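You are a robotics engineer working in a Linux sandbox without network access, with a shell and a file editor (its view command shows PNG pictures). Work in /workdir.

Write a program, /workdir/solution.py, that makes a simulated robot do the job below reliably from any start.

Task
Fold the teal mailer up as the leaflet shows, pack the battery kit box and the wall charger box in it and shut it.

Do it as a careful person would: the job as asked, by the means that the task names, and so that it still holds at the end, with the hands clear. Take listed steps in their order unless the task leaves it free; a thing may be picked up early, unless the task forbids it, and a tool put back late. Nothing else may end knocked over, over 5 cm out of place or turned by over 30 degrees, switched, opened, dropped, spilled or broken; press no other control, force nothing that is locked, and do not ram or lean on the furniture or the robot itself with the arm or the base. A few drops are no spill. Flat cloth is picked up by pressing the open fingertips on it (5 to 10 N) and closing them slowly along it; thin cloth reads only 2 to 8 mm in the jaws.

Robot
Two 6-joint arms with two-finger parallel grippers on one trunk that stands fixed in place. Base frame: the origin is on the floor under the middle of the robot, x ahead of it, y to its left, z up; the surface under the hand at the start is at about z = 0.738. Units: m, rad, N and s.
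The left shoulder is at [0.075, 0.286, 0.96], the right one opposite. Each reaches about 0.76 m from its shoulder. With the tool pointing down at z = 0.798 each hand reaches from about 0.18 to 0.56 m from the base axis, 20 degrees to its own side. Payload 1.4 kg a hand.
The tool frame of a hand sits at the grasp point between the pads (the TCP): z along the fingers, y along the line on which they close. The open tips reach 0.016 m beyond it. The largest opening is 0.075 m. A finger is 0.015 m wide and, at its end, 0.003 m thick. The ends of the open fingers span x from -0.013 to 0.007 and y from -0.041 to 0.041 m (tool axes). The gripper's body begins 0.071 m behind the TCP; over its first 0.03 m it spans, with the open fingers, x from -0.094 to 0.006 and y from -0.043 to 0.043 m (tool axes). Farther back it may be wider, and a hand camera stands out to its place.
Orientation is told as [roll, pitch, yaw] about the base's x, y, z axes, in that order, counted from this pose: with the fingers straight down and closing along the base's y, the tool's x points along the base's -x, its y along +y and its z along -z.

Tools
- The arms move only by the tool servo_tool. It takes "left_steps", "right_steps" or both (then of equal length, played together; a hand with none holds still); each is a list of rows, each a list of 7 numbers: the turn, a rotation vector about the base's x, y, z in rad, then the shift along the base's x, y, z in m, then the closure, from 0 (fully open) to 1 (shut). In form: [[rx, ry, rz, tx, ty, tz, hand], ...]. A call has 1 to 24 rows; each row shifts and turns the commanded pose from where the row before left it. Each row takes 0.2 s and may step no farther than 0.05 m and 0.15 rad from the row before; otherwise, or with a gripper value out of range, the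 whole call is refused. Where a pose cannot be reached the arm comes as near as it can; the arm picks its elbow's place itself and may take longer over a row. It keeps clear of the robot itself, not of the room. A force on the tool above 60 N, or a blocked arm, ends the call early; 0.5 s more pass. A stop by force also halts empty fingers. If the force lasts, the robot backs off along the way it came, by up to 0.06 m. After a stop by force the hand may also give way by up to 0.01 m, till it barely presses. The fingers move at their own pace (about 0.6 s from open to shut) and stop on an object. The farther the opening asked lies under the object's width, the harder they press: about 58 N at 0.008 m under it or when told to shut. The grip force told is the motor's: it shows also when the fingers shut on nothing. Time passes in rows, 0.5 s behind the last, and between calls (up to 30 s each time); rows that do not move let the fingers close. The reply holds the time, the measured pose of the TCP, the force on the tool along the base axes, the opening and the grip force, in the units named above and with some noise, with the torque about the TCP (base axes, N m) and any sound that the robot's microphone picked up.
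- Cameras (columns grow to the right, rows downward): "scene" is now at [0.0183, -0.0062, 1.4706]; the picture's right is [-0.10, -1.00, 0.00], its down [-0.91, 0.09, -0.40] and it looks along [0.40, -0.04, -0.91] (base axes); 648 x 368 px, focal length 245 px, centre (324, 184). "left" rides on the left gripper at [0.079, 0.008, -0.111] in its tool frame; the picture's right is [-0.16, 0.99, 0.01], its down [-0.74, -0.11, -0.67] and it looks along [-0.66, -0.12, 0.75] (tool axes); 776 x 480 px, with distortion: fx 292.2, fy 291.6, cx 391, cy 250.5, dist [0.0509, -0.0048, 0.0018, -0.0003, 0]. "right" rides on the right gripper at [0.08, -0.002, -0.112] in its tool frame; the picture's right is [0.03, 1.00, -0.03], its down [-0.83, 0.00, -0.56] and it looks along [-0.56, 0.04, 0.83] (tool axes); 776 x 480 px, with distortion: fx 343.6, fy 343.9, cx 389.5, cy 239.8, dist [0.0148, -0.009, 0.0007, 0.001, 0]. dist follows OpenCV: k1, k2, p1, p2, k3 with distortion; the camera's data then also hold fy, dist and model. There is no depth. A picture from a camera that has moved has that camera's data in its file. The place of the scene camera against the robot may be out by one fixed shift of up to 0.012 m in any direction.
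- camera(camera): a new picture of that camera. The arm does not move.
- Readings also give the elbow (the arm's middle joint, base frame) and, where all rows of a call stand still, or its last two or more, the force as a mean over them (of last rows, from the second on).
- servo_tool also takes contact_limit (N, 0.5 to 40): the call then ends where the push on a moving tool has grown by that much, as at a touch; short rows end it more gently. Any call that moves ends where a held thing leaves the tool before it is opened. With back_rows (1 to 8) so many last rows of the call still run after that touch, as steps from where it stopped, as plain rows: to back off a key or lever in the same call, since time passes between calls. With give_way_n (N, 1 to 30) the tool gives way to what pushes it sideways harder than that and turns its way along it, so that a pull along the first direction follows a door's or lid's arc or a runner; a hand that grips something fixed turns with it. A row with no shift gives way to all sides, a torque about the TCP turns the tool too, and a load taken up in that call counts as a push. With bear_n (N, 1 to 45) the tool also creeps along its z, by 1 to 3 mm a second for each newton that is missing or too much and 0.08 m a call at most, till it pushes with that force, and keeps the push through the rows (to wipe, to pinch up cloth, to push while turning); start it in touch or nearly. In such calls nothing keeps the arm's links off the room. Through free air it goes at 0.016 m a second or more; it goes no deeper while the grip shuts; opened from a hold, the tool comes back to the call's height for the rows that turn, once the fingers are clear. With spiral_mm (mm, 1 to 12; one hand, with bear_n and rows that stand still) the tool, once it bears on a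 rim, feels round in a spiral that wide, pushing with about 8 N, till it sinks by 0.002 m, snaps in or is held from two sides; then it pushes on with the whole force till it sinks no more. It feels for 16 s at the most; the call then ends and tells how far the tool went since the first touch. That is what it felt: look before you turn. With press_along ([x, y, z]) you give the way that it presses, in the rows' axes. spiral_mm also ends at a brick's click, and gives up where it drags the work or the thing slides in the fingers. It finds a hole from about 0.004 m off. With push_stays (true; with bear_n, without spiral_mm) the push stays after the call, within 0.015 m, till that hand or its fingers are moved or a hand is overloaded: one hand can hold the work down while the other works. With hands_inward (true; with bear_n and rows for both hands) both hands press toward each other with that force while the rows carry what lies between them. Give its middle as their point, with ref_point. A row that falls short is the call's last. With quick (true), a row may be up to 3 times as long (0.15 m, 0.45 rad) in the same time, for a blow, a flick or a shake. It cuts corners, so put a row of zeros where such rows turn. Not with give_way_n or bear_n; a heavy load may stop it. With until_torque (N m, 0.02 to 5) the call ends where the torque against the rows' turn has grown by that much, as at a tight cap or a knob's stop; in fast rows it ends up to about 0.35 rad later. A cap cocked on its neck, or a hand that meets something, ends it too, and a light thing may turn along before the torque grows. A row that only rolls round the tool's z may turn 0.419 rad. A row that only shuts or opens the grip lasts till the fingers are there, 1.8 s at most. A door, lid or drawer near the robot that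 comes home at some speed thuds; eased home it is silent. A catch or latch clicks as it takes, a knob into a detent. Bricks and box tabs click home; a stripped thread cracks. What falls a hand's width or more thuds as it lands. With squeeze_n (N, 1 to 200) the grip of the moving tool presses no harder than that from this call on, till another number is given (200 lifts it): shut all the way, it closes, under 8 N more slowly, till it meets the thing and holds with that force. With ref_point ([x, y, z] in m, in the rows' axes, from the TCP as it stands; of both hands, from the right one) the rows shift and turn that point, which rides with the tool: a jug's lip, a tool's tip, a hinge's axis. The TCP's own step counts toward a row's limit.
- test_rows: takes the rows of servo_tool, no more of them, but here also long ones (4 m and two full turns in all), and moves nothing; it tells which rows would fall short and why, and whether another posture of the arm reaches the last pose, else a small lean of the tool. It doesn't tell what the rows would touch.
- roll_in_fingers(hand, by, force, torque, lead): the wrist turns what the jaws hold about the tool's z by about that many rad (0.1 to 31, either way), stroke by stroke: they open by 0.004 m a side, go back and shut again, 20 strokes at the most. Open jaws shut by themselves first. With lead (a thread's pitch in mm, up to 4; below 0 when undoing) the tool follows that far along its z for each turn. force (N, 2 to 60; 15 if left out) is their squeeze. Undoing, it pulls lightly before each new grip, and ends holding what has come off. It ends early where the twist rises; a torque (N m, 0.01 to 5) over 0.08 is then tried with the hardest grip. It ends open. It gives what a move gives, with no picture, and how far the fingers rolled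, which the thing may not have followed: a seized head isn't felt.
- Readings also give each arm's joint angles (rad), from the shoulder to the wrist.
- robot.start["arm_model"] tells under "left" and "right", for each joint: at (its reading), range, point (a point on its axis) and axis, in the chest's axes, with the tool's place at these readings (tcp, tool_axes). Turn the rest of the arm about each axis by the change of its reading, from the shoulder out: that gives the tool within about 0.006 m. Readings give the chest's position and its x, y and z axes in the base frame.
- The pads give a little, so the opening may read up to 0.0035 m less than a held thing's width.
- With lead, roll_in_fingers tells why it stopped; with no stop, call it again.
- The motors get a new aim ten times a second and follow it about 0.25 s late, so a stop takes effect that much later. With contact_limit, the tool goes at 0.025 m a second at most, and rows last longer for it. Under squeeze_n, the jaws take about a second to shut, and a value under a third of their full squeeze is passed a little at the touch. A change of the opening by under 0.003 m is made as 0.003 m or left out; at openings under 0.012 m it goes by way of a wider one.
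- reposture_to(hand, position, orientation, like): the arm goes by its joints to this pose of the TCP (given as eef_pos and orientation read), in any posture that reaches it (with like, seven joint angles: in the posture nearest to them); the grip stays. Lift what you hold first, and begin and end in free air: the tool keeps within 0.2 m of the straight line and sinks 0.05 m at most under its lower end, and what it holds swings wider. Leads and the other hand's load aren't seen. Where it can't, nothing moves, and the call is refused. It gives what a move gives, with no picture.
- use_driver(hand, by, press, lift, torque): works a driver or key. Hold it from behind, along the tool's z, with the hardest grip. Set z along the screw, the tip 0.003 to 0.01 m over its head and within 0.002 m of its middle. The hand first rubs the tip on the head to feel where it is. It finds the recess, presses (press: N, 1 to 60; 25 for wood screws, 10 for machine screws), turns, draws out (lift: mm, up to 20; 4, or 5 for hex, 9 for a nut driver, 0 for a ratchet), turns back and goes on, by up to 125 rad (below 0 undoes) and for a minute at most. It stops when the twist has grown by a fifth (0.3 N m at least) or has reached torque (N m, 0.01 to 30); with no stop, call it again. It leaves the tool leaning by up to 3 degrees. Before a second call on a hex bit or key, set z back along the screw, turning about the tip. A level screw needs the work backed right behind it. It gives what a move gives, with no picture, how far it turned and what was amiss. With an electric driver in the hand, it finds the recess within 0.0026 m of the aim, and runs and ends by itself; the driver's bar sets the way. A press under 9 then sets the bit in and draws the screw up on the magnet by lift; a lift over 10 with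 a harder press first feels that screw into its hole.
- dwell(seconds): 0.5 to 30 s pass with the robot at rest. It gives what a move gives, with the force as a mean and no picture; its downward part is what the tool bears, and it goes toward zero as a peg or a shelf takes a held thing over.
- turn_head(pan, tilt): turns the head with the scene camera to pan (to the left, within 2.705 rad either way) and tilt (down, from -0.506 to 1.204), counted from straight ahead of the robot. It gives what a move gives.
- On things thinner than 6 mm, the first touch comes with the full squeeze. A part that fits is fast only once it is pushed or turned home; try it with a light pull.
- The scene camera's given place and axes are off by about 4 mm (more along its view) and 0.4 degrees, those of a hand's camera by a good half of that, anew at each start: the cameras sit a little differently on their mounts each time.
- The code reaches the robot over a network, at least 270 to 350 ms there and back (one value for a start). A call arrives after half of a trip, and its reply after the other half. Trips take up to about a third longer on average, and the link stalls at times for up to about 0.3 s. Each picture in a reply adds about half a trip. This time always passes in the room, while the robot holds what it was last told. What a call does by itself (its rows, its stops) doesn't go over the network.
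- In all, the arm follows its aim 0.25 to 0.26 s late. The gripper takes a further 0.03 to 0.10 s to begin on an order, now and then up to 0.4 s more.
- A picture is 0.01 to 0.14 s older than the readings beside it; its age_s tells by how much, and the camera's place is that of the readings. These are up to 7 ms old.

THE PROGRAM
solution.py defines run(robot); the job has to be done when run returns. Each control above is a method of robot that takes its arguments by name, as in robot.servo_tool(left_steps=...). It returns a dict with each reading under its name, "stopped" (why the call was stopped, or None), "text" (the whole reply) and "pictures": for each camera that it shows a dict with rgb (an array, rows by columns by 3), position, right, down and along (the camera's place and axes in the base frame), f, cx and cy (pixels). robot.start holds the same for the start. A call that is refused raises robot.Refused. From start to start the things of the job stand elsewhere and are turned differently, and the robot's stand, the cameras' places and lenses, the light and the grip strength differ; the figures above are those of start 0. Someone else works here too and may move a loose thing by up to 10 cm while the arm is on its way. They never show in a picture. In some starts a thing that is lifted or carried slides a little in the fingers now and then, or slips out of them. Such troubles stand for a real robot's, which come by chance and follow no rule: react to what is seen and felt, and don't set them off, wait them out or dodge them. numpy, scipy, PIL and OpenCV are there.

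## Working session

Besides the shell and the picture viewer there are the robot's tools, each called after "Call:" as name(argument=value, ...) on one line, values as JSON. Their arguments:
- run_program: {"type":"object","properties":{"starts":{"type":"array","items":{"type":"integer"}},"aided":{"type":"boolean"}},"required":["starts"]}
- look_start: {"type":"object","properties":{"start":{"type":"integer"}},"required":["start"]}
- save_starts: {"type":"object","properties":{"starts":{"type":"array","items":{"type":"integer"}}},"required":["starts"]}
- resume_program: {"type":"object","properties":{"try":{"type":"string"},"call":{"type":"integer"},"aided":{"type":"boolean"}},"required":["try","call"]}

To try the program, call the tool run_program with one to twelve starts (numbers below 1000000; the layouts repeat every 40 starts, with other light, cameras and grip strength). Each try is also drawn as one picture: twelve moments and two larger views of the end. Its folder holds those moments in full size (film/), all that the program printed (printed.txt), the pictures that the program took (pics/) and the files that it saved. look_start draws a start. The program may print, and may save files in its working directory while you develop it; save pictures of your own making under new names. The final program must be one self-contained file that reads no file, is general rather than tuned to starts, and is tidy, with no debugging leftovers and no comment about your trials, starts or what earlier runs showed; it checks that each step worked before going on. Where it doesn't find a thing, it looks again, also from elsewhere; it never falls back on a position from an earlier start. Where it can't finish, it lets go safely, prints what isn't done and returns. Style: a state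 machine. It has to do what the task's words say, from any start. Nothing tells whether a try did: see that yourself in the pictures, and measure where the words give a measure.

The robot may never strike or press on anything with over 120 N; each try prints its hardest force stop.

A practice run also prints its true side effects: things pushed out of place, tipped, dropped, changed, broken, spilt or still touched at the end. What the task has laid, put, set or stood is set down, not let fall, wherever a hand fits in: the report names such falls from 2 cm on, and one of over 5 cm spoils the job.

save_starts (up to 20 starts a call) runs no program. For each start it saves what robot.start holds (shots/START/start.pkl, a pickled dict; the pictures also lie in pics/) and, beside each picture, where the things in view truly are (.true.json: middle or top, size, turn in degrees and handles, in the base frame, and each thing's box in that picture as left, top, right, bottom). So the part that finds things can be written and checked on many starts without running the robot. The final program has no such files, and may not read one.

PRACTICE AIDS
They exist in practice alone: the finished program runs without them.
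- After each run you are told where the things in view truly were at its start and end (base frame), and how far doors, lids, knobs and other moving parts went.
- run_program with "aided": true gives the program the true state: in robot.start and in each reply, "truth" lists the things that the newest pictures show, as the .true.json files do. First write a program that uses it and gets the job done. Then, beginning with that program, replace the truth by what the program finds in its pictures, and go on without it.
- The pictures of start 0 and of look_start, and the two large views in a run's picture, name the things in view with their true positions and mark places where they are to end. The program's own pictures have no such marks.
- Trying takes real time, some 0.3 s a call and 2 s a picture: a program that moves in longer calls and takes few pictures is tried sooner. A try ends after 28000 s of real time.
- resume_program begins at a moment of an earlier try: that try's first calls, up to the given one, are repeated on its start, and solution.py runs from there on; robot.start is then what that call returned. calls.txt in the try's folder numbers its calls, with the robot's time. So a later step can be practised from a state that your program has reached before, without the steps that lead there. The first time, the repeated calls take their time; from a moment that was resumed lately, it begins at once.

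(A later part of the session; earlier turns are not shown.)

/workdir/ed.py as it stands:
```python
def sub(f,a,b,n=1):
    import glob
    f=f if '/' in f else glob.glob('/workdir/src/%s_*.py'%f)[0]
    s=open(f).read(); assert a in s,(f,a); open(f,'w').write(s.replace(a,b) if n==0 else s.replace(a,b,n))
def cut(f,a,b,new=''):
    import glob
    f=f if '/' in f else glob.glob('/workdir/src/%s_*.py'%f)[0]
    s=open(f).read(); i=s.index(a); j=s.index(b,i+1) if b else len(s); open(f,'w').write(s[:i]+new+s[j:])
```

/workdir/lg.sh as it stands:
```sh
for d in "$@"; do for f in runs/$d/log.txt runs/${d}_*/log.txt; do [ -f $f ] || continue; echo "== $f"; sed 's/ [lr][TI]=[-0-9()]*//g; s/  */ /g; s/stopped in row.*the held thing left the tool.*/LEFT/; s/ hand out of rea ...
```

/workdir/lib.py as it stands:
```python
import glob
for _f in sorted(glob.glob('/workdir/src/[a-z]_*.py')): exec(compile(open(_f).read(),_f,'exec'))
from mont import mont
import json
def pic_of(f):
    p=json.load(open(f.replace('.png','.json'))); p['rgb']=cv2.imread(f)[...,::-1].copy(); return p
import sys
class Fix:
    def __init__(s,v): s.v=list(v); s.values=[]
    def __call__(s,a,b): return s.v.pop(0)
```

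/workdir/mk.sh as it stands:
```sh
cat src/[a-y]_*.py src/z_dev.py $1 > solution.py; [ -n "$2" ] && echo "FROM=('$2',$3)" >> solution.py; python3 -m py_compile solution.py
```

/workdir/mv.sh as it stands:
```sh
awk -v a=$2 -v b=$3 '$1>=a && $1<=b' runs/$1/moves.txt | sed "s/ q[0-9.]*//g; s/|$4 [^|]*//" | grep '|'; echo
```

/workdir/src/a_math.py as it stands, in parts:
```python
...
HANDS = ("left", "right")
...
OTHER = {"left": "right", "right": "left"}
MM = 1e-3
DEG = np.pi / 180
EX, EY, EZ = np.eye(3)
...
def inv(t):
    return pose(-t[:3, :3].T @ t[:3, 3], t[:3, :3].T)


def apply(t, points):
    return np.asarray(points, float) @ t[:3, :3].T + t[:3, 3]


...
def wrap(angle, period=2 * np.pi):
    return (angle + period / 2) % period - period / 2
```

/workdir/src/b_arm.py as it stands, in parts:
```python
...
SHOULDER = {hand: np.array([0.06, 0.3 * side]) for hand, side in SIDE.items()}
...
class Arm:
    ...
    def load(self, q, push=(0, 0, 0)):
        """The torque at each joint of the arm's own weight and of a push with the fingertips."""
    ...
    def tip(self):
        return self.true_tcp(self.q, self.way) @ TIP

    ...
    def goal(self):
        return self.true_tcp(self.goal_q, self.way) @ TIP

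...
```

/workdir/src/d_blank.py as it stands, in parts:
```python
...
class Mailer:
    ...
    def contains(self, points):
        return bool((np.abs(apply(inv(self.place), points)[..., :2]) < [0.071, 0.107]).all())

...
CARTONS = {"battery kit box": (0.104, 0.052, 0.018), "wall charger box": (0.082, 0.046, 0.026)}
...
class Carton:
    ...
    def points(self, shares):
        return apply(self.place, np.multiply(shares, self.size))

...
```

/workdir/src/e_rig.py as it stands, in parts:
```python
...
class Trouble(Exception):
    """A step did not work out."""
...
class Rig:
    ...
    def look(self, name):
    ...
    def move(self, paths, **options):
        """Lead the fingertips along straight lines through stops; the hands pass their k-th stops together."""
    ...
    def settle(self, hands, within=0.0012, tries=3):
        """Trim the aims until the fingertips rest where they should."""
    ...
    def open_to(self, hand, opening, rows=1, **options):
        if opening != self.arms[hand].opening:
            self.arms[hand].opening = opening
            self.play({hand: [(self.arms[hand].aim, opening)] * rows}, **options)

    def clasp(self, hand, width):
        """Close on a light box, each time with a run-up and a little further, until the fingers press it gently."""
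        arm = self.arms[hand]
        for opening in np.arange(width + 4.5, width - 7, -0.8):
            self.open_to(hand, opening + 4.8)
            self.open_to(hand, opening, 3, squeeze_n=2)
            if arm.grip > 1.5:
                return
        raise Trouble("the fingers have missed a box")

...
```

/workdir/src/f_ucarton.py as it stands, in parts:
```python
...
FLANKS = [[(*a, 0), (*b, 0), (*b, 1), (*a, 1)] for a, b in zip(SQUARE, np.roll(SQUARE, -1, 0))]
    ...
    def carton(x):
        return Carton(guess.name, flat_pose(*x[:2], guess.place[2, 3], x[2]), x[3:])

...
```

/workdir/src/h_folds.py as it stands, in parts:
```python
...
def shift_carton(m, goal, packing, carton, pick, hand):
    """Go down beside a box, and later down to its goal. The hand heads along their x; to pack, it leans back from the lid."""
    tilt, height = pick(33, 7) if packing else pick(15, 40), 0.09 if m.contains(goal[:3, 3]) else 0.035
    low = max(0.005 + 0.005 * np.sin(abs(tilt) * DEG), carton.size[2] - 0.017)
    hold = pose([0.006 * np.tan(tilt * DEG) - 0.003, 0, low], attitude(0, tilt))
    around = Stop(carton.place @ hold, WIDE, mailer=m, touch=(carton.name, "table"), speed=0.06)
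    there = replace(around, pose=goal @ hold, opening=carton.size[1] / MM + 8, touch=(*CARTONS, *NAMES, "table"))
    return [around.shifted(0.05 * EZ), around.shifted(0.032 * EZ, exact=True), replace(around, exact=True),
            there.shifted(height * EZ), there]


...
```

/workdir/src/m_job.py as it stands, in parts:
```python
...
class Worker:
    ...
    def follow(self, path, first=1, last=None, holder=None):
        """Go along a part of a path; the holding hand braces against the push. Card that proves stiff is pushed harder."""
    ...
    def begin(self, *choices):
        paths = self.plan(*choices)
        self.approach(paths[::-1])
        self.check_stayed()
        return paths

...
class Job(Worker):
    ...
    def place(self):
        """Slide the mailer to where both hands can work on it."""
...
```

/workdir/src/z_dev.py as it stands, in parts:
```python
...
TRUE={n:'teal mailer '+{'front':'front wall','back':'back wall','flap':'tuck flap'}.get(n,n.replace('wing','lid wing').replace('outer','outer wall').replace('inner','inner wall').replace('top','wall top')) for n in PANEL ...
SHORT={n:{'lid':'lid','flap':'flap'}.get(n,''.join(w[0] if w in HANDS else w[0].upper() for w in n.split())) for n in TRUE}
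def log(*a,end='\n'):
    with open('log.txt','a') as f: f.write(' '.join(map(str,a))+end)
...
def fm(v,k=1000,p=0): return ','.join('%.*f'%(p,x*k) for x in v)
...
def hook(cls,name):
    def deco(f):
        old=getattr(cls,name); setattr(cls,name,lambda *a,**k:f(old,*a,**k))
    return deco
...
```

View /workdir/tmp/a.png

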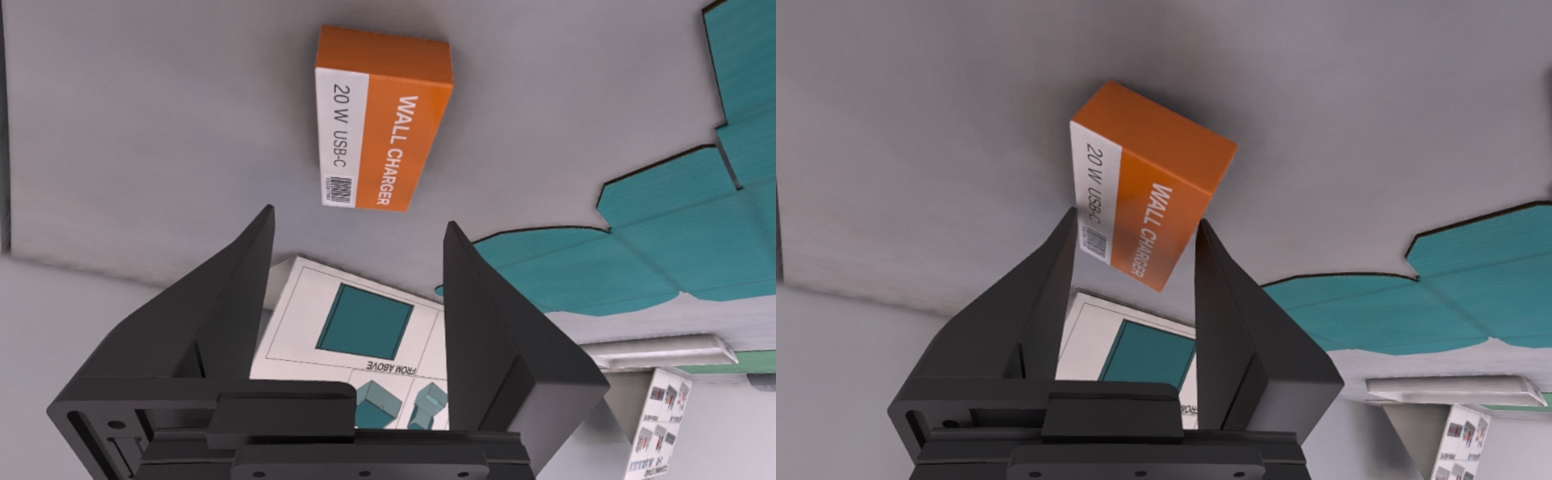

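```bash
cd /workdir; cat > exp/w7.py <<'E'
MOST=1
@hook(Rig,'clasp')
def _(old,s,hand,width):
    a=s.arms[hand]
    def note(tag):
        s.look(hand); t=s.robot.truth['wall charger box']
        log(tag,s.robot.n,'w%.1f g%.1f'%(a.width/MM,a.grip),'tip',fm(a.tip[:3,3],p=1),'box',fm(t['centre']),t.get('tilt'),t.get('turn'),t.get('size'),t.get('foot_top_z'))
    note('down')
    for opening in np.arange(width + 4.5, width - 7, -0.8):
        s.open_to(hand, opening + 4.8); note('up')
        s.open_to(hand, opening, 3, squeeze_n=2); note('in')
        if a.grip>1.5: break
    raise Trouble('end')
E
sh mk.sh exp/w7.py 197_start154 166
```

```text
(no output)
```

Call:
resume_program(try="197_start154", call=166, aided=true)

```text
start 154: the program ran to its end; ended at 344 s after 44 calls; force stops 0; side effects: none; picture: runs/198_start154/film.png
truly, at the start (base frame, m): teal mailer middle [0.373, 0.251, 0.736], turned -83.0 degrees; battery kit box middle [0.383, -0.093, 0.743], turned -13.0 degrees; teal mailer inside top [0.377, 0.252, 0.737], turned -83.0 degrees; wall charger box middle [0.579, -0.03, 0.746], turned 41.0 degrees; lens ring middle [0.479, -0.393, 0.75], turned -85.0 degrees; lens ring middle [0.475, -0.344, 0.75], turned -85.0 degrees; loudspeaker middle [0.533, -0.392, 0.752], turned -85.0 degrees; teal mailer front wall middle [0.273, 0.24, 0.736], turned to 0.0 degrees (shut 90.0, open 0.0); sim reader middle [0.528, -0.338, 0.752], turned -85.0 degrees; camera module middle [0.47, -0.284, 0.752], turned -85.0 degrees; vibration motor middle [0.523, -0.281, 0.752], turned -85.0 degrees; teal mailer right front ear middle [0.289, 0.106, 0.736], turned to -0.0 degrees (shut 90.0, open 0.0); teal mailer left front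 ear middle [0.258, 0.374, 0.736], turned to -0.0 degrees (shut 90.0, open 0.0); parts carrier middle [0.539, -0.315, 0.743], turned -85.0 degrees; camera module middle [0.466, -0.235, 0.752], turned -85.0 degrees; teal mailer right outer wall middle [0.389, 0.109, 0.736], turned to 0.0 degrees (shut 90.0, open 0.0)
truly, at the end (base frame, m): teal mailer middle [0.373, 0.251, 0.736], turned -83.0 degrees; battery kit box middle [0.371, -0.292, 0.743], turned -90.0 degrees; teal mailer inside top [0.377, 0.252, 0.737], turned -83.0 degrees; wall charger box middle [0.579, -0.03, 0.746], turned 41.0 degrees; logic board middle [0.59, -0.214, 0.752], turned -85.0 degrees; charging port board middle [0.594, -0.264, 0.752], turned -85.0 degrees; parts carrier middle [0.539, -0.315, 0.743], turned -85.0 degrees; teal mailer left outer wall middle [0.356, 0.393, 0.736], turned to 0.0 degrees (shut 90.0, open 0.0); phone battery pack middle [0.6, -0.326, 0.752], turned -85.0 degrees; teal mailer left wall top middle [0.352, 0.431, 0.736], turned to 0.0 degrees (shut 90.0, open 0.0); teal mailer left inner wall middle [0.348, 0.468, 0.736], turned to 0.0 degrees (shut 90.0, open 0.0); teal mailer left back ear middle [0.456, 0.397, 0.736], turned to 0.0 degrees (shut 90.0, open 0.0); teal mailer right inner wall middle [0.398, 0.035, 0.736], turned to 0.0 degrees (shut 90.0, open 0.0); teal mailer left front ear middle [0.258, 0.374, 0.736], turned to -0.0 degrees (shut 90.0, open 0.0); teal mailer right wall top middle [0.394, 0.072, 0.736], turned to 0.0 degrees (shut 90.0, open 0.0); teal mailer back wall middle [0.473, 0.263, 0.736], turned to -0.0 degrees (shut 90.0, open 0.0)
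truly, parts that move: teal mailer front wall turns from 90 (shut) to 0 (open) degrees: 0 at the start, 0 to 0 on the way, 0 at the end; teal mailer right front ear turns from 90 (shut) to 0 (open) degrees: -0 at the start, -0 to -0 on the way, -0 at the end; teal mailer left front ear turns from 90 (shut) to 0 (open) degrees: -0 at the start, -0 to -0 on the way, -0 at the end; teal mailer right outer wall turns from 90 (shut) to 0 (open) degrees: 0 at the start, 0 to 0 on the way, 0 at the end; teal mailer left inner wall turns from 90 (shut) to 0 (open) degrees: 0 at the start, 0 to 0 on the way, 0 at the end; teal mailer left wall top turns from 90 (shut) to 0 (open) degrees: 0 at the start, 0 to 0 on the way, 0 at the end; teal mailer left outer wall turns from 90 (shut) to 0 (open) degrees: 0 at the start, 0 to 0 on the way, 0 at the end; teal mailer left back ear turns from 90 (shut) to 0 (open) degrees: 0 at the start, 0 to 0 on the way, 0 at the end
```

```bash
cd /workdir; cat runs/198*/log.txt | cut -c1-200; ls runs/198*/pics/*.png | xargs -n1 basename | tr '\n' ' '
```

```text
resumed /workdir/runs/197_start154/ck_0166_.pkl
down 178 w74.4 g0.1 tip 578.5,-39.0,737.2 box 579,-30,746 0 None [0.087, 0.049, 0.024] [0.734, 0.759]
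up 180 w59.4 g0.1 tip 583.3,-38.1,736.8 box 579,-30,746 0 None [0.087, 0.049, 0.024] [0.734, 0.759]
in 182 w53.2 g0.1 tip 584.2,-37.4,737.3 box 579,-30,746 0 None [0.087, 0.049, 0.024] [0.734, 0.759]
up 184 w59.1 g0.0 tip 583.1,-35.2,737.4 box 579,-30,746 0 None [0.087, 0.049, 0.024] [0.734, 0.759]
in 186 w52.9 g0.0 tip 585.3,-34.8,737.3 box 579,-30,746 0 None [0.087, 0.049, 0.024] [0.734, 0.759]
up 188 w57.8 g0.0 tip 584.7,-33.3,737.5 box 579,-30,746 0 None [0.087, 0.049, 0.024] [0.734, 0.759]
in 190 w51.7 g0.0 tip 592.9,-30.1,737.4 box 579,-30,746 0 None [0.087, 0.049, 0.024] [0.734, 0.759]
up 192 w56.9 g0.0 tip 595.9,-28.2,737.6 box 579,-30,746 0 None [0.087, 0.049, 0.024] [0.734, 0.759]
in 194 w51.7 g4.2 tip 596.7,-27.2,737.4 box 579,-30,746 0 None [0.087, 0.049, 0.024] [0.734, 0.759]
In state clear: end
 201 saw 0.96   0s
 207 saw 0.96   0s
END clear 210 real 52 cpu 4
201_right.png 204_right.png 214_right.png 216_right.png 218_right.png 220_right.png 222_right.png 224_right.png 227_right.png 229_right.png 231_right.png 236_left.png 237_right.png 238_scene.png 242_left.png 243_right.png 244_scene.png 246_scene.png 247_right.png 
```

```bash
cd /workdir; sed -n 1,262p src/e_rig.py
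```

```text
# ---------------------------------------------------------------- the robot as a whole

class Trouble(Exception):
    """A step did not work out."""


def attitude(heading, tilt=0.0, roll=0.0):
    """A hand's turn, in degrees: its body lies towards the heading from its tips; tilt swings the tips that way."""
    return rotv(heading * DEG * EZ) @ rotv(roll * DEG * EX) @ rotv(-tilt * DEG * EY) @ TOOL_DOWN


@dataclass
class Stop:
    """A pose of the fingertips on a path, the opening (mm) and push (N) there, and what the mailer does then.

    The fingers may touch and clasp what is named. The push acts at a point told from the fingertips."""
    pose: np.ndarray
    opening: float = 0.0
    force: tuple = (0.0, 0.0, 0.0)
    mailer: Mailer = None
    touch: tuple = ()
    clasp: tuple = ()
    speed: float = 0.08
    pause: int = 0
    exact: bool = False
    then: str = None
    held: bool = True
    trimmed: bool = True
    at: tuple = (0.0, 0.0, 0.0)

    def shifted(self, by, **changes):
        return replace(self, pose=pose(by) @ self.pose, **changes)

    def rows_from(self, last):
        shift, turn = gap(last.pose, self.pose)
        return 1 + int(max(np.linalg.norm(shift) / (0.2 * self.speed), np.linalg.norm(turn) / min(0.1, 1.5 * self.speed),
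                           np.linalg.norm(np.subtract(self.force, last.force)) / min(4, 80 * self.speed),
                           abs(self.opening - last.opening) / 8 * (self.speed < 0.07)))


class Rig:
    """Moves the fingertips to true poses and takes pictures."""

    def __init__(self, robot):
        self.robot = robot
        self.arms = {hand: Arm(robot.start, hand) for hand in HANDS}
        self.scene_fix = np.eye(4)
        self.clicks = 0

    def call(self, name, **arguments):
        try:
            reply = getattr(self.robot, name)(**arguments)
        except self.robot.Refused as refusal:
            raise Trouble(f"a call was refused: {refusal}") from refusal
        for arm in self.arms.values():
            arm.take(reply)
        return self.listen(reply)

    def listen(self, reply):
        self.clicks += sum(line.count("click") for line in reply["text"].split("\n") if line.startswith("heard"))
        return reply

    def look(self, name):
        view = View(name, self.listen(self.robot.camera(camera=name))["pictures"][name])
        if name == "scene":
            view.pose = view.pose @ self.scene_fix
        else:
            arm = self.arms[name]
            arm.q = arm.solve_read(view.pose @ inv(arm.mount), arm.q)
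            view.pose = arm.true_camera(arm.q, arm.way)
            doubt = np.interp(len(arm.sightings), [0, 1, 5, 7], [6, 3.5, 2.5, 1])
            view.cov = np.diag(np.repeat([0.003, 0.012], 3) * doubt) ** 2
        for hand, arm in self.arms.items():
            balls = arm.balls(arm.q, arm.width / MM)
            view.hide(np.vstack([balls[:2 * len(FINGER) + 25], balls[-6:]]) if hand == name else balls)
        return view

    def send(self, aims, **options):
        """Send one call's worth of aims. Gives how many are done, and why the call was cut short if it was."""
        rows, passed, ends = {hand: [] for hand in aims}, {hand: [] for hand in aims}, [0]
        count = len(next(iter(aims.values())))
        for k in range(int(np.ceil(count / np.ceil(count / 22)))):
            gaps = {hand: gap(self.arms[hand].aim, aims[hand][k][0]) for hand in aims}
            pieces = 1 + int(max(max(np.linalg.norm(shift) / 0.048, np.linalg.norm(turn) / 0.145)
                                 for shift, turn in gaps.values()))
            if k and ends[-1] + pieces > 24:
                break
            ends.append(ends[-1] + pieces)
            for hand, (shift, turn) in gaps.items():
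                arm, (aim, opening) = self.arms[hand], aims[hand][k]
                rows[hand] += [np.r_[turn / pieces, shift / pieces, np.clip(1 - opening / WIDE, 0, 1)].tolist()] * pieces
                passed[hand] += [blend(arm.aim, aim, (piece + 1) / pieces) for piece in range(pieces)]
                arm.aim = aim
        reply = self.call("servo_tool", **{hand + "_steps": rows[hand] for hand in aims}, **options)
        why = reply["stopped"] or next((line for line in reply["text"].split("\n") if "out of reach" in line), None)
        if not why:
            return len(ends) - 1, None
        row = re.search(r"row (\d+)", why)
        row = np.clip(int(row[1]) if row else 1, 1, ends[-1])
        for hand, arm in self.arms.items():
            if reply["stopped"] or hand + " hand out of reach" in reply["text"]:
                arm.aim, arm.aim_known = read_pose(reply, hand), False
            elif hand in aims:
                arm.aim, arm.aim_known = passed[hand][row - 1], False
        return int(np.searchsorted(ends, row)) - 1, why

    def play(self, aims, **options):
        """Go through lists of aims. Card that slips from the fingers, or a row a little short, is no reason to stop."""
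        hitches, carrying = 0, any(self.arms[hand].cargo for hand in aims)
        while any(aims.values()):
            done, why = self.send(aims, **options)
            if why:
                hitches += 1
                short = re.search(r"short by ([\d.]+) m", why)
                done += hitches * bool(short)
                if hitches > 8 or not (float(short[1]) < 0.05 if short else "left the tool" in why and not carrying):
                    raise Trouble(why)
            aims = {hand: rest[done:] for hand, rest in aims.items()}

    def fix_aim(self, hand):
        """After a call that was cut short, tell the robot the hand's aim anew."""
        arm = self.arms[hand]
        turn = Rotation.from_matrix(arm.aim[:3, :3] @ TOOL_DOWN).as_euler("xyz")
        if arm.aim_known and np.linalg.norm(gap(arm.tip, arm.goal)[0]) < 0.01:
            return
        with suppress(Trouble):
            self.call("reposture_to", hand=hand, position=arm.aim[:3, 3].tolist(), orientation=turn.tolist(),
                      like=np.insert(arm.aim_q, 2, 0).tolist())
            arm.aim_known = True

    def move(self, paths, **options):
        """Lead the fingertips along straight lines through stops; the hands pass their k-th stops together."""
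        arms = {hand: self.arms[hand] for hand in paths}
        last = {hand: Stop(arm.goal, arm.opening, arm.push) for hand, arm in arms.items()}
        rows, first = {hand: [] for hand in paths}, {hand: arm.opening for hand, arm in arms.items()}
        for stops in zip(*paths.values()):
            stops = dict(zip(paths, stops))
            count = max(stops[hand].rows_from(last[hand]) for hand in paths)
            for hand, arm in arms.items():
                a, b = last[hand], stops[hand]
                arm.push_at = b.at
                for u in np.arange(1, count + 1) / count:
                    arm.push = (1 - u) * np.asarray(a.force) + u * np.asarray(b.force)
                    arm.opening = b.opening + (1 - u) * (a.opening - b.opening)
                    arm.trim *= 1 if b.trimmed else 0.75
                    rows[hand].append(arm.row_to(arm.solve(blend(a.pose, b.pose, u), arm.goal_q)[0]))
                rows[hand] += [arm.row_to(arm.goal_q)] * max(stop.pause for stop in stops.values())
            last = stops
        if any(opening != first[hand] for hand in paths for _, opening in rows[hand]):
            # The fingers answer about a row sooner than the arm.
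            for hand in paths:
                aims, openings = zip(*rows[hand])
                rows[hand] = list(zip(aims + aims[-1:], (first[hand],) + openings))
        self.play(rows, **options)

    def settle(self, hands, within=0.0012, tries=3):
        """Trim the aims until the fingertips rest where they should."""
        for _ in range(tries):
            rows = {}
            for hand in hands:
                arm = self.arms[hand]
                if np.linalg.norm(gap(arm.tip, arm.goal)[0]) > within:
                    goal = arm.goal_q
                    short = goal - arm.q
                    arm.trim += 0.8 * short * (short * arm.way > 0)
                    arm.trim += 0.5 * short * (short * arm.way <= 0)
                    arm.goal_q = goal - short * (np.abs(short) > 0.002)
                    rows[hand] = [arm.row_to(goal)]
            if not rows:
                return
            self.play(rows)

    def arrive(self, hand):
        self.settle([hand], tries=1)
        shift = gap(self.arms[hand].tip, self.arms[hand].goal)[0]
        if np.linalg.norm(shift) > 0.009 and self.arms[hand].force @ unit(shift) < -4:
            raise Trouble("something is in the way of the fingers")
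        self.settle([hand], tries=2)

    def steady(self, hand, stop):
        self.settle([hand], 0.002)

    def skim(self, hand, stop):
        """Ease the fingertips off the table if they have met it sooner than reckoned."""
        arm = self.arms[hand]
        rise = gap(arm.goal, arm.tip)[0][2]
        if rise > 0.0035:
            arm.trim += arm.solve(pose(rise * EZ) @ arm.goal, arm.goal_q)[0] - arm.goal_q

    def check_hold(self, hand, stop, within=0.022):
        if np.linalg.norm(gap(self.arms[hand].tip, stop.pose)[0]) > within:
            raise Trouble("the finger has slipped off the card")

    def check_pinch(self, hand, stop):
        if self.arms[hand].width < 0.0008:
            raise Trouble("the fingers have missed the card")

    def press_on(self, hand, within=0.0012, tries=5):
        """Push harder until the fingertips have got as far as they should against what resists them."""
        arm = self.arms[hand]
        way = unit(arm.push)
        for _ in range(tries):
            short = gap(arm.tip, arm.goal)[0] @ way
            if short < within:
                return
            stiffness = 1 / (way @ arm.compliance() @ way)
            self.move({hand: [Stop(arm.goal, arm.opening, arm.push + min(3.0, 0.3 + stiffness * short) * way)]})

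    def slide(self, paths):
        """Drag what the hands hold along these stops, and pull harder at the end until it has come all the way."""
        arms = {hand: self.arms[hand] for hand in paths}
        offsets = {hand: gap(arm.tip, arm.goal)[0] for hand, arm in arms.items()}
        self.move(paths)
        for _ in range(4):
            shorts = {hand: (gap(arm.tip, arm.goal)[0] - offsets[hand]) * [1, 1, 0] for hand, arm in arms.items()}
            if max(map(np.linalg.norm, shorts.values())) < 0.004:
                return
            self.move({hand: [Stop(arm.goal, arm.opening, arm.push + np.clip(200 * shorts[hand], -1.5, 1.5), pause=1)]
                       for hand, arm in arms.items()})

    def ratchet(self, hand, stop):
        """Squeeze again and again until the doubled wall is as thin as it should be."""
        self.check_hold(hand, stop, 0.035)
        arm, stop = self.arms[hand], replace(stop, speed=0.08)
        for _ in range(8):
            if arm.width > 0.0105:
                self.move({hand: [replace(stop, opening=arm.width / MM + 7, pause=1), stop]})
        if arm.width < 0.005:
            raise Trouble("the side wall has slipped from the fingers")

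    def press_home(self, hand, stop):
        """Until both tabs click: squeeze the wall's foot over its slots, hold it there lightly while pressing harder, and let go."""
        arm, across, push = self.arms[hand], stop.pose[:3, 1], np.linalg.norm(stop.force)
        most = min(62, push * 0.275 / np.abs(arm.lead(arm.goal_q, stop.force, stop.at)).max())
        for force in (46, 49, 51, 52):
            if self.clicks >= 2:
                return
            push = min(push + np.clip(force - np.linalg.norm(arm.force), -4, 8), most)
            eased = replace(stop, pose=arm.goal, pause=0)
            self.move({hand: [eased, replace(eased, opening=0, pause=1)]})
            shift, turn = gap(stop.pose, arm.tip)
            square = pose(stop.pose[:3, 3] + across * (shift @ across), rotv(turn - across * (turn @ across)) @ stop.pose[:3, :3])
            pressed = replace(stop, pose=square, force=push * unit(stop.force))
            self.move({hand: [replace(pressed, opening=0, pause=12)]}, squeeze_n=2)
            self.move({hand: [pressed]})
            self.play({hand: [(arm.aim, arm.opening)]}, squeeze_n=200)

    def relax(self, holder=None):
        """Let the arms rest where they are and open the fingers; only a hand that holds the mailer down goes on doing so."""
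        for hand, arm in self.arms.items():
            arm.push, arm.trim, arm.goal_q = -10.0 * (hand == holder) * EZ, np.zeros(6), arm.q
            if not arm.cargo and arm.width > 0.001 and hand != holder:
                arm.opening = np.clip(arm.width / MM + 12, 44, WIDE)
        self.play({hand: [arm.row_to(arm.q)] * 3 for hand, arm in self.arms.items()}, squeeze_n=200)

    def open_to(self, hand, opening, rows=1, **options):
        if opening != self.arms[hand].opening:
            self.arms[hand].opening = opening
            self.play({hand: [(self.arms[hand].aim, opening)] * rows}, **options)

    def clasp(self, hand, width):
```

```bash
cd /workdir; grep -n "def row_to" -B45 -A45 src/b_arm.py
```

```text
189-
190-    def ideal_joints(self, target):
191-        """The joint angles of a faultless arm without stops for a pose of the fingertips, and how far it falls short."""
192-        q, p, axes = self.q0.copy(), self.points, self.axes
193-        centre = p[5] + axes[5] * ((p[4] - p[5]) @ axes[5])
194-        upper, fore, short = np.linalg.norm([p[2] - p[1], p[3] - p[2], centre - p[3]], axis=1)
195-        moved = target @ inv(self.tcp0 @ TIP)
196-        turns = [turn_about(axes[0], centre - p[0], apply(moved, centre) - p[0])]
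197-        back = rotv(-turns[0] * axes[0])
198-        wrist, rot = p[0] + back @ (apply(moved, centre) - p[0]), back @ moved[:3, :3]
199-        along = rot @ self.tcp0[:3, 2]
200-        span = wrist - short * unit(along - (along @ axes[1]) * axes[1]) - p[1]
201-        bend = np.arccos(np.clip((span @ span - upper ** 2 - fore ** 2) / (2 * upper * fore), -0.99, 0.99))
202-        elbow = bend - turn_about(axes[2], p[2] - p[1], p[3] - p[2])
203-        turns += [turn_about(axes[1], p[2] - p[1] + rotv(elbow * axes[2]) @ (p[3] - p[2]), span), elbow]
204-        done = rotv(turns[1] * axes[1]) @ rotv(elbow * axes[2])
205-        for j, was, wanted in ((3, cross(axes[1], self.tcp0[:3, 2]), cross(axes[1], along)), (4, self.tcp0[:3, 2], along),
206-                               (5, self.tcp0[:3, 0], rot @ self.tcp0[:3, 0])):
207-            turns.append(turn_about(axes[j], was, done.T @ wanted))
208-            done = done @ rotv(turns[j] * axes[j])
209-        middle = (self.low + self.high) / 2
210-        return middle + wrap(q + turns - middle), max(0, np.linalg.norm(span) - 0.995 * (upper + fore))
211-
212-    def reach(self, target):
213-        """Joint angles for a true pose of the fingertips, and how far (about in m) it lies outside easy reach."""
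214-        q = self.ideal_joints(target)[0]
215-        error = inv(self.true_tcp(q - self.errors[ZERO], self.way) @ TIP) @ self.chain(q)[0] @ TIP
216-        q, short = self.ideal_joints(target @ error)
217-        q -= self.errors[ZERO]
218-        return q, short + 0.05 * (EASY - np.minimum(q - self.low, self.high - q)).max()
219-
220-    def solve_read(self, target, q):
221-        return self.solve(target, q, lambda q: self.chain(q)[0], -0.05)[0]
222-
223-    def lag_terms(self, q):
224-        load = self.load(q)
225-        return np.c_[np.ones(6), load, self.way, self.way * np.abs(load)]
226-
227-    def lead(self, q, push, at=(0, 0, 0)):
228-        tcp, points, axes = self.chain(q)
229-        return cross(axes, apply(tcp @ TIP, at) - points) @ push / STIFFNESS
230-
231-    def compliance(self):
232-        return np.array([self.jacobian(self.goal_q)[1][:3] @ self.lead(self.goal_q, axis) for axis in np.eye(3)]).T
233-
234:    def row_to(self, q):
235-        """The aim and opening for a servo row; the aim leads the joints by their lag, so that they come to rest at q."""
236-        self.way = np.clip(self.way + (q - self.goal_q) / 0.003, -1, 1)
237-        self.goal_q = q
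238-        lead = (self.lag_terms(q) * self.lag).sum(1) + self.trim + self.lead(q, self.push, self.push_at)
239-        self.aim_q = np.clip(q + lead, self.low + 0.01, self.high - 0.01)
240-        return self.chain(self.aim_q)[0], self.opening
241-
242-    def learn_lag(self):
243-        terms = self.lag_terms(self.q)
244-        for j in np.flatnonzero(np.abs(self.way) > 0.99):
245-            gain = self.lag_cov[j] @ terms[j]
246-            gain /= terms[j] @ gain + 0.004 ** 2
247-            self.lag[j] += gain * np.clip(self.aim_q[j] - self.q[j] - terms[j] @ self.lag[j], -0.03, 0.03)
248-            self.lag_cov[j] -= np.outer(gain, terms[j] @ self.lag_cov[j])
249-            self.lag_cov[j, 0, 0] += 0.0005 ** 2
250-
251-    def calibrate(self, camera, cov):
252-        """Fit the arm's errors to the poses of its camera that this picture and the earlier ones gave."""
253-        whiten = np.linalg.inv(np.linalg.cholesky(cov + np.diag(np.repeat([0.0007, 0.0018], 3) ** 2)))
254-        # The errors of an arm that is stretched out tell little about those of the bent arm.
255-        whiten *= np.interp(self.q[2], [0.6, 1.0], [0.25, 1])
256-        self.sightings.append((self.q, self.way, self.load(self.q), camera, whiten))
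257-
258-        def misfit(errors):
259-            out = []
260-            for q, way, load, seen, whiten in self.sightings:
261-                d = inv(seen) @ self.true_camera(q, way, errors, load)
262-                out.append(whiten @ np.r_[d[:3, 3], logr(d[:3, :3])])
263-            return np.array(out)
264-
265-        for usual in (1e4, 1e4, 1, 0.3, 0.3, 0.3):
266-            now = misfit(self.errors)
267-            trust = np.repeat(2 / np.sqrt(1 + (now ** 2).mean(1) / usual), 6)
268-            slopes = [(misfit(self.errors + 1e-3 * step) - now).ravel() / 1e-3 for step in np.diag(ERROR_SPREAD)]
269-            rows = np.vstack([np.array(slopes).T * trust[:, None], np.eye(len(ERROR_MEAN))])
270-            wanted = np.r_[-now.ravel() * trust, (ERROR_MEAN - self.errors) / ERROR_SPREAD]
271-            self.errors = self.errors + ERROR_SPREAD * np.linalg.lstsq(rows, wanted, rcond=None)[0]
272-        return np.sqrt((misfit(self.errors) ** 2).mean(1))
273-
```

```bash
cd /workdir; python3 - <<'E'
import glob,re,numpy as np
out=[]
for f in sorted(glob.glob('runs/1[6-9]*/moves.txt')):
    L=open(f).read().split('\n')
    prev={}
    for l in L:
        for m in re.finditer(r'\|(\w) (\S+) e(\S+) F(\S+) p(\S+) w(\S+) q(\S+)',l):
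            h=m[1]; p=eval(m[2]); e=eval(m[3]); w=float(m[6]); q=float(m[7]); push=eval(m[5])
            if h in prev and prev[h][2]>73 and prev[h][0][2]<16 and 43<w<57 and p[2]>25 and not any(push):
                out.append((prev[h][3],np.hypot(*e[:2]),np.hypot(*prev[h][1][:2]),f.split('/')[1]))
            prev[h]=(p,e,w,q)
out.sort()
print(len(out))
print(' '.join('%.2f:%.0f/%.0f(%s)'%(a,b,c,d[:3]+d[9:]) for a,b,c,d in out if a<1.05))
a=np.array([o[:2] for o in out if o[0]>=1.05]); print(np.percentile(a[:,1],[50,90,100]))
E
grep -n "EASY\|self.low" src/b_arm.py | head; sed -n 35,77p src/g_plan.py
```

```text
200
0.54:6/4(16134) 0.58:6/2(18097) 0.59:26/9(195154) 0.60:8/8(186143) 0.61:2/2(16282) 0.61:3/5(16132) 0.62:4/1(18095) 0.62:4/3(18091) 0.62:5/12(195142) 0.63:1/5(16181) 0.63:2/3(18095) 0.63:6/2(195121) 0.63:8/7(162102) 0.65:2/4(16287) 0.65:2/4(195155) 0.65:9/3(197154) 0.66:3/1(186143) 0.66:5/4(195159) 0.68:2/1(18095) 0.68:4/1(195130) 0.70:1/4(16154) 0.71:1/2(16286) 0.72:0/5(18094) 0.72:1/3(195134) 0.72:3/1(195154) 0.72:6/1(195157) 0.73:1/6(180114) 0.74:0/5(186141) 0.74:2/4(16190) 0.75:1/2(16284) 0.75:3/1(195152) 0.76:1/2(16287) 0.76:4/6(18092) 0.98:2/4(16138) 0.99:1/1(195158)
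[ 2.46981781  4.9827469  16.53148511]
8:EASY = np.array([0.16, 0.16, 0.43, 0.16, 0.3, 0.16])
79:        self.low, self.high = np.array(model["range"])[JOINTS].T
187:            q = np.clip(q + step * min(1, 0.4 / np.abs(step).max()), self.low + margin, self.high - margin)
209:        middle = (self.low + self.high) / 2
218:        return q, short + 0.05 * (EASY - np.minimum(q - self.low, self.high - q)).max()
239:        self.aim_q = np.clip(q + lead, self.low + 0.01, self.high - 0.01)
        self.arms = arms
        self.table = 0.74
        self.things = {}
        self.random = np.random.default_rng(0)

    def bodies(self, hand, q=None, opening=None, push=(0, 0, 0), at=(0, 0, 0)):
        """An arm where it truly is, and where the robot's own check for collisions has it."""
        arm = self.arms[hand]
        if q is None:
            q, opening, push = arm.goal_q, arm.opening, arm.push
        return arm.balls(q, opening), arm.balls(q, opening, push, at)

    @staticmethod
    def lack_between(one, other):
        between = min(ball_gap(a[COARSE], b[COARSE]) for a, b in zip(one, other))
        return np.interp(between, [-0.1, 0.02, 0.036, 0.136], [0.244, 0.004, 0, -0.2])

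    def lacks(self, bodies, mailer, touch=(), clasp=()):
        """How much room is lacking towards the mailer, the table, the robot's deck and the other things."""
        balls = bodies[0]
        depth = np.r_[FROM_TIP, np.full(len(balls) - len(FROM_TIP), 0.1)]
        free = 0.004 + 0.08 * np.minimum(depth, 0.1)
        near = np.minimum(free, 0.3 * (depth - 0.04))
        wanted = np.array([near - (name in clasp) if name in touch else free for name in NAMES + ["table"]])
        lack = wanted - np.vstack([mailer.gaps(balls), balls[:, 2] - balls[:, 3] - self.table])
        return np.array([lack[:-1].max(), lack[-1].max(), 2 * max(0.012 - deck_gap(balls), 0.024 - deck_gap(bodies[1])),
                         max((-thing.gap(balls + np.outer(free, [0, 0, 0, 1]))
                              for name, thing in self.things.items() if name not in touch), default=-1)])

    def trace(self, hand, motion, deviations=(), old=None, only=None):
        """The path for these deviations; with an old path, only some of its stops are worked out anew."""
        arm, picks = self.arms[hand], Picks(deviations)
        stops = motion(picks, hand)
        found = list(zip(old.joints, old.bodies, old.lacks)) if old else [None] * len(stops)
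        for k in only if old else range(len(stops)):
            stop = stops[k]
            q, beyond = arm.reach(stop.pose)
            bodies = self.bodies(hand, q, stop.opening, stop.force, stop.at)
            strain = 0.15 * (np.abs(arm.lead(q, stop.force, stop.at)).max() - 0.23)
            found[k] = q, bodies, np.r_[max(beyond, strain), self.lacks(bodies, stop.mailer, stop.touch, stop.clasp)]
        joints, bodies, lacks = zip(*found)
        return Path(hand, stops, joints, bodies, np.array(lacks))
```

```bash
cd /workdir; grep -n "def contains" -A8 src/d_blank.py; grep -n "def closed" -A8 src/d_blank.py; grep -n "def tucked" -A6 src/d_blank.py; grep -n "def press_lid" -A16 src/h_folds.py; grep -n "def lift_lid" -A22 src/h_folds.py; python3 - <<'E'
from lib import *
import glob
for d in sorted(glob.glob('runs/195_*')+glob.glob('runs/186_*')):
    last=None
    for f in sorted(glob.glob(d+'/ck_*.pkl'))[::-1]:
        try: j=load(f)
        except Exception as e: continue
        if not j.filled and len(j.cartons)==2:
            if all(j.mailer.contains(c.place[:3,3]) for c in j.cartons):
                print(d[5:],f[-9:-5],*['%s x%.0f y%.0f front%.0f h%.0f'%(c.name[0],*(apply(inv(j.mailer.place),c.place[:3,3])[:2]/MM),apply(inv(j.mailer.place),c.points(FLANKS).reshape(-1,3))[:,0].min()/MM,wrap(2*(c.heading-j.mailer.heading))/2/DEG) for c in j.cartons])
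            break
E
```

```text
114:    def contains(self, points):
115-        return bool((np.abs(apply(inv(self.place), points)[..., :2]) < [0.071, 0.107]).all())
116-
117-    def locate(self, points):
118-        """For each panel and point: how far it lies beyond the outline, and how high over the middle of the card."""
119-        local = (points - self.stack[:, None, :3, 3]) @ self.stack[:, :3, :3]
120-        beyond = (SIDES[..., :2] @ local[..., :2].transpose(0, 2, 1) + SIDES[..., 2:]).max(1)
121-        return np.maximum(beyond, 0), local[..., 2]
122-
88:    def closed(self):
89-        return self.tucked and self.angles["lid"] > 89 and min(self.angles[side + " wing"] for side in HANDS) > 70
90-
91-    @property
92-    def tucked(self):
93-        x, _, z = apply(inv(self.place), self.point("flap", 327, 0)) / MM
94-        return x > -73 and z < 68 and self.angles["lid"] > 50
95-
96-    def turned(self, angle):
92:    def tucked(self):
93-        x, _, z = apply(inv(self.place), self.point("flap", 327, 0)) / MM
94-        return x > -73 and z < 68 and self.angles["lid"] > 50
95-
96-    def turned(self, angle):
97-        return Mailer(pose(self.place[:3, 3], rotv(angle * EZ) @ self.place[:3, :3]), self.angles)
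98-
478:def press_lid(m, pick, hand):
479-    """Press a lid whose flap is in the box all the way down."""
480-    y, turn, shut = SIDE[hand] * pick(0, 30), (pick(70, 50), pick(20, 25), pick(-8, 20)), 183 - m.angles["back"]
481-
482-    def stop(lid, force=0.0, **changes):
483-        now = m.bent({"lid": lid, "flap": 88 + 0.6 * (shut - lid)})
484-        tips = against(now, "lid", -1, tips_at(m, hand, now.point("lid", 245, y), *turn))
485-        return Stop(tips, 0, -force * EZ, now, ("lid", "flap", "front"), speed=0.05, **changes)
486-
487-    first, last = stop(m.angles["lid"]), stop(shut)
488-    return [first.shifted(0.04 * EZ), first.shifted(0.015 * EZ, exact=True), first, stop(shut, 4), stop(shut, 12, pause=5),
489-            last, last.shifted(0.05 * EZ)]
490-
491-
492-def lift_lid(m, pick, hand, goal=38):
493-    """Raise the lid again with one finger under the edge of its flap."""
494-    y, tilt, roll = SIDE[hand] * pick(25, 35), pick(22, 25), pick(-45, 10)
492:def lift_lid(m, pick, hand, goal=38):
493-    """Raise the lid again with one finger under the edge of its flap."""
494-    y, tilt, roll = SIDE[hand] * pick(25, 35), pick(22, 25), pick(-45, 10)
495-
496-    def stop(lid, under, force=0.0, **changes):
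497-        now = m.bent({"lid": lid})
498-        tips = tips_at(m, hand, now.point("flap", 327, y, 1.5), 90, tilt, roll, -WIDE / 2) @ pose(under * MM * EZ)
499-        return Stop(tips, WIDE, force * EZ, now, ("flap",), speed=0.05, **changes)
500-
501-    lid, below = m.angles["lid"], m.vector("base", -0.008, 0, -0.008)
502-    return [stop(lid, -30).shifted(below), stop(lid, -8, exact=True).shifted(below), stop(lid, 18).shifted(below),
503-            *(stop(angle, 18, 1.5) for angle in np.linspace(lid, goal, 4)), stop(goal, -25)]
504-
505-
506-def crease_flap(m, pick, hand, goal=142):
507-    """Crease the flap of a half-shut lid. Its edge is pushed towards the hinge, since a push on its face only lowers the lid."""
508-    y, tilt, first = SIDE[hand] * pick(0, 40), pick(15, 25), pick(5, 10)
509-
510-    def stop(lid, flap, force=0.0, **changes):
511-        now = m.bent({"lid": lid, "flap": flap})
512-        edge, depth = now.point("flap", 327, y), np.interp(flap, [110, goal], [26, 17])
513-        tips = tips_at(m, hand, edge, 90, tilt, np.interp(lid + flap, [120, 176], [first, -28]), 0.45 * depth) @ pose(depth * MM * EZ)
514-        return Stop(tips, 0, force * unit(now.point("lid", 136, y) - edge), now, ("flap", "lid"), speed=0.05, **changes)
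186_start140 0734 b x9 y33 front-43 h0 w x2 y-36 front-39 h1
186_start141 0640 b x6 y-30 front-41 h1 w x6 y35 front-39 h1
186_start144 0609 b x5 y38 front-49 h0 w x1 y-39 front-40 h0
186_start145 0528 b x-4 y36 front-56 h-1 w x4 y-35 front-39 h-0
186_start146 0614 b x7 y41 front-43 h-0 w x-2 y-32 front-46 h0
186_start147 0614 b x-0 y-30 front-51 h0 w x3 y33 front-41 h1
186_start148 0557 b x3 y32 front-49 h1 w x3 y-37 front-38 h0
186_start149 0536 b x6 y33 front-47 h1 w x4 y-37 front-39 h1
186_start150 0579 b x-1 y35 front-54 h3 w x3 y-38 front-39 h1
186_start151 0583 b x3 y-28 front-51 h-0 w x4 y35 front-39 h1
186_start153 0715 b x2 y37 front-48 h-0 w x0 y-35 front-43 h0
195_start120 0692 b x-1 y-31 front-50 h-1 w x6 y38 front-34 h1
195_start121 0588 b x-1 y-32 front-53 h0 w x2 y37 front-40 h1
195_start130 0694 b x5 y-29 front-41 h1 w x4 y39 front-38 h0
195_start134 0620 b x7 y-28 front-41 h-1 w x4 y37 front-39 h-0
195_start142 0671 b x-2 y35 front-58 h-1 w x6 y-29 front-34 h-0
195_start152 0563 b x2 y-31 front-51 h0 w x-1 y35 front-43 h0
195_start154 0628 b x9 y32 front-43 h0 w x4 y-36 front-40 h1
195_start155 0638 b x5 y-29 front-44 h0 w x6 y40 front-37 h-0
195_start156 0548 b x6 y37 front-46 h-1 w x8 y-36 front-35 h0
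195_start157 0908 b x6 y35 front-43 h-0 w x2 y-33 front-42 h-0
195_start158 0782 b x6 y32 front-47 h1 w x4 y-33 front-39 h-0
195_start159 0668 b x-1 y-31 front-53 h1 w x4 y38 front-38 h1
```

```bash
cd /workdir; sh mv.sh 195_start121 670 712 x | cut -c1-130; sh lg.sh 195_start121 | tail -14 | cut -c1-170; grep -h "PLAN press_lid" -A1 runs/195_*/log.txt runs/186_*/log.txt | grep saw | cut -c1-90 | tr '\n' ';'; grep -n "def tuck_flap" -A32 src/h_folds.py
```

```text
672 |l 15,102,72 e-0.4,-0.8,-0.0 F1,2,21 p-2,-0,-16 w0.0 |r -33,-13,112 e3.3,-2.2,1.3 F-2,-1,5 p4,0,-4 w39.3
677 |l 16,102,73 e1.2,-0.8,1.2 F-0,2,21 p0,0,-16 w0.0 |r -60,-10,114 e2.5,0.2,3.1 F0,0,-2 p0,0,0 w52.5
678 |l 17,130,95 e1.9,2.4,-1.6 F1,-1,-1 p0,0,0 w0.0
687 |l -43,-5,98 e-0.7,0.7,-1.8 F0,-0,2 p0,0,0 w0.0
690 |l -42,-6,119 e1.7,-0.4,1.7 F0,-0,-2 p0,0,0 w0.0
698 |l -42,-1,101 e-0.3,0.9,-0.6 F0,1,1 p0,0,0 w0.0
699 |l -42,-1,118 e1.2,0.9,0.9 F1,0,-2 p0,0,0 w0.0
706 |l -43,-0,98 e-0.8,0.9,-1.2 F0,1,2 p0,0,0 w0.0
709 |l -42,-2,119 e1.2,-1.1,1.9 F-0,-1,-1 p0,0,0 w0.0

476 PLAN drag l[-30,44,33] > 0.69 @424,68/-0.2
588 PLAN twist_wing l[3,222,50,20] r[-30,44,33] > 0.67 lW=56
605 PLAN twist_wing r[2,222,50,20] l[-31,44,35] > 0.69 rW=53
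621 PLAN twist_flap r[-12,42,22,23] l[-31,44,36] > 0.69 flap=77
638 PLAN lead_wings l[61,8,35] r[61,10,34] > 0.67 @455,80/0.9 lid=35 lW=87 rW=86
656 PLAN tuck_flap r[11,44] l[15,0,20,38] > 0.84 lid=83 flap=106(96)
684 PLAN press_lid l[-5,61,25,-6] > 0.83 lid=83 flap=109(96)
695 PLAN press_lid l[-1,66,25,-9] > 0.82 lid=83 flap=106(94)
703 PLAN press_lid l[-1,68,24,-8] > 0.84 lid=84 flap=108(94)
713 PLAN press_lid l[-1,68,24,-9] > 0.83 lid=84 flap=97(94)
725 PLAN press_lid l[-1,68,24,-8] > 0.83 lid=84
734 PLAN press_lid l[-1,68,24,-8] > 0.83 lid=84 flap=106(94)
Not done: pressing the lid shut did not work, so the mailer is not folded, packed and shut.
END done 750 real 1987 cpu 223
 695 saw 0.83   lid=83 flap=109(96) 1s; 703 saw 0.82   lid=83 flap=106(94) 1s; 713 saw 0.84   lid=84 flap=108(94) 1s; 725 saw 0.83   lid=84 flap=97(94) 1s; 734 saw 0.83   lid=84 1s; 745 saw 0.83   lid=84 flap=106(94) 1s; 727 saw 0.78   lid=93 flap=105(89) 1s; 687 saw 0.76   lid=93 flap=105(89) 1s;455:def tuck_flap(m, pick, hand):
456-    """One finger bends the flap in while the other brings the lid down and presses it shut."""
457-    y, tilt, shut = pick(10, 35), pick(25, 25), 180 - m.angles["back"]
458-
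459-    def stop(above, flap, inward=0.0, down=0.0, **changes):
460-        return astride(m.bent({"lid": shut - above, "flap": flap}), hand, ("flap", 308, y), ("lid", 238, y), tilt,
461-                       force=m.vector("base", inward, 0, -down), **changes)
462-
463-    def pressed(above, force=0.0, **changes):
464-        now = m.bent({"lid": shut - above, "flap": 95})
465-        tips = tips_at(m, hand, now.point("lid", 238, SIDE[hand] * y, -1.5), 90, tilt, -8 - above, 27)
466-        return Stop(against(now, "lid", -1, tips, 54, finger=SIDE[hand]), 54, -force * EZ, now, ("lid", "flap", "front"),
467-                    speed=0.05, trimmed=False, **changes)
468-
469-    # Only friction holds the lid down, and it may spring up meanwhile.
470-    above, flap = min(shut - m.angles["lid"], 43), m.angles["flap"]
471-    sprung, last = stop(60, flap), pressed(0)
472-    return [sprung.shifted(0.025 * EZ), sprung, stop(above + 3, flap, then="steady"), stop(above, flap + 3, 0, 1),
473-            stop(41, 100, 2, 2), stop(39, 119, 4, 3, then="steady"), stop(31, 119, 4, 3.5, then="steady"),
474-            stop(22, 117, 4, 3.5), pressed(14, 4), pressed(7, 6),
475-            pressed(0, 12, pause=3), last, last.shifted(0.04 * EZ)]
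476-
477-
478-def press_lid(m, pick, hand):
479-    """Press a lid whose flap is in the box all the way down."""
480-    y, turn, shut = SIDE[hand] * pick(0, 30), (pick(70, 50), pick(20, 25), pick(-8, 20)), 183 - m.angles["back"]
481-
482-    def stop(lid, force=0.0, **changes):
483-        now = m.bent({"lid": lid, "flap": 88 + 0.6 * (shut - lid)})
484-        tips = against(now, "lid", -1, tips_at(m, hand, now.point("lid", 245, y), *turn))
485-        return Stop(tips, 0, -force * EZ, now, ("lid", "flap", "front"), speed=0.05, **changes)
486-
487-    first, last = stop(m.angles["lid"]), stop(shut)
```

```bash
cd /workdir; python3 - <<'E'
from ed import *
sub('e',"""            self.open_to(hand, opening + 4.8)
""","""            self.open_to(hand, opening + 4.8)
            self.settle([hand], 0.006, 1)
""")
sub('h',"""    tilt, height = pick(33, 7) if packing else pick(15, 40), 0.09 if m.contains(goal[:3, 3]) else 0.035
""","""    slant = np.interp(np.linalg.norm(carton.place[:2, 3] - SHOULDER[hand]), [0.48, 0.57], [15, 40])
    tilt, height = pick(33, 7) if packing else pick(slant, 40), 0.09 if m.contains(goal[:3, 3]) else 0.035
""")
E
grep -n "^SHOULDER" src/*.py
cat > exp/w8.py <<'E'
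MOST=1
def SETUP(job):
    m=job.mailer; S=job.rig.robot
    path,=job.begin(*({hand: partial(press_lid, m)} for hand in HANDS)); h=path.hand; a=job.arms[h]
    job.follow(path,1,3)
    def note(tag):
        job.rig.look('scene'); job.rig.look(OTHER[h])
        log(tag,fm((inv(m.place)@a.tip)[:3,3],p=1),'F',fm(a.force,1),*['%s=%.1f'%(SHORT[n],S.truth[t]['now']) for n,t in TRUE.items() if t in S.truth and S.truth[t]['n']>S.n-3 and n in ('lid','flap','back','front','left wing','right wing')],*[(n[0],S.truth[n]['centre']) for n in CARTONS if n in S.truth])
    for f in (4,12,20,28):
        job.rig.move({h:[replace(path.stops[4],force=-f*EZ,pause=2)]}); note(f)
    job.follow(path,5); note('off')
    job.state='done'
E
sh mk.sh exp/w8.py 195_start121 684
```

```text
src/b_arm.py:36:SHOULDER = {hand: np.array([0.06, 0.3 * side]) for hand, side in SIDE.items()}
```

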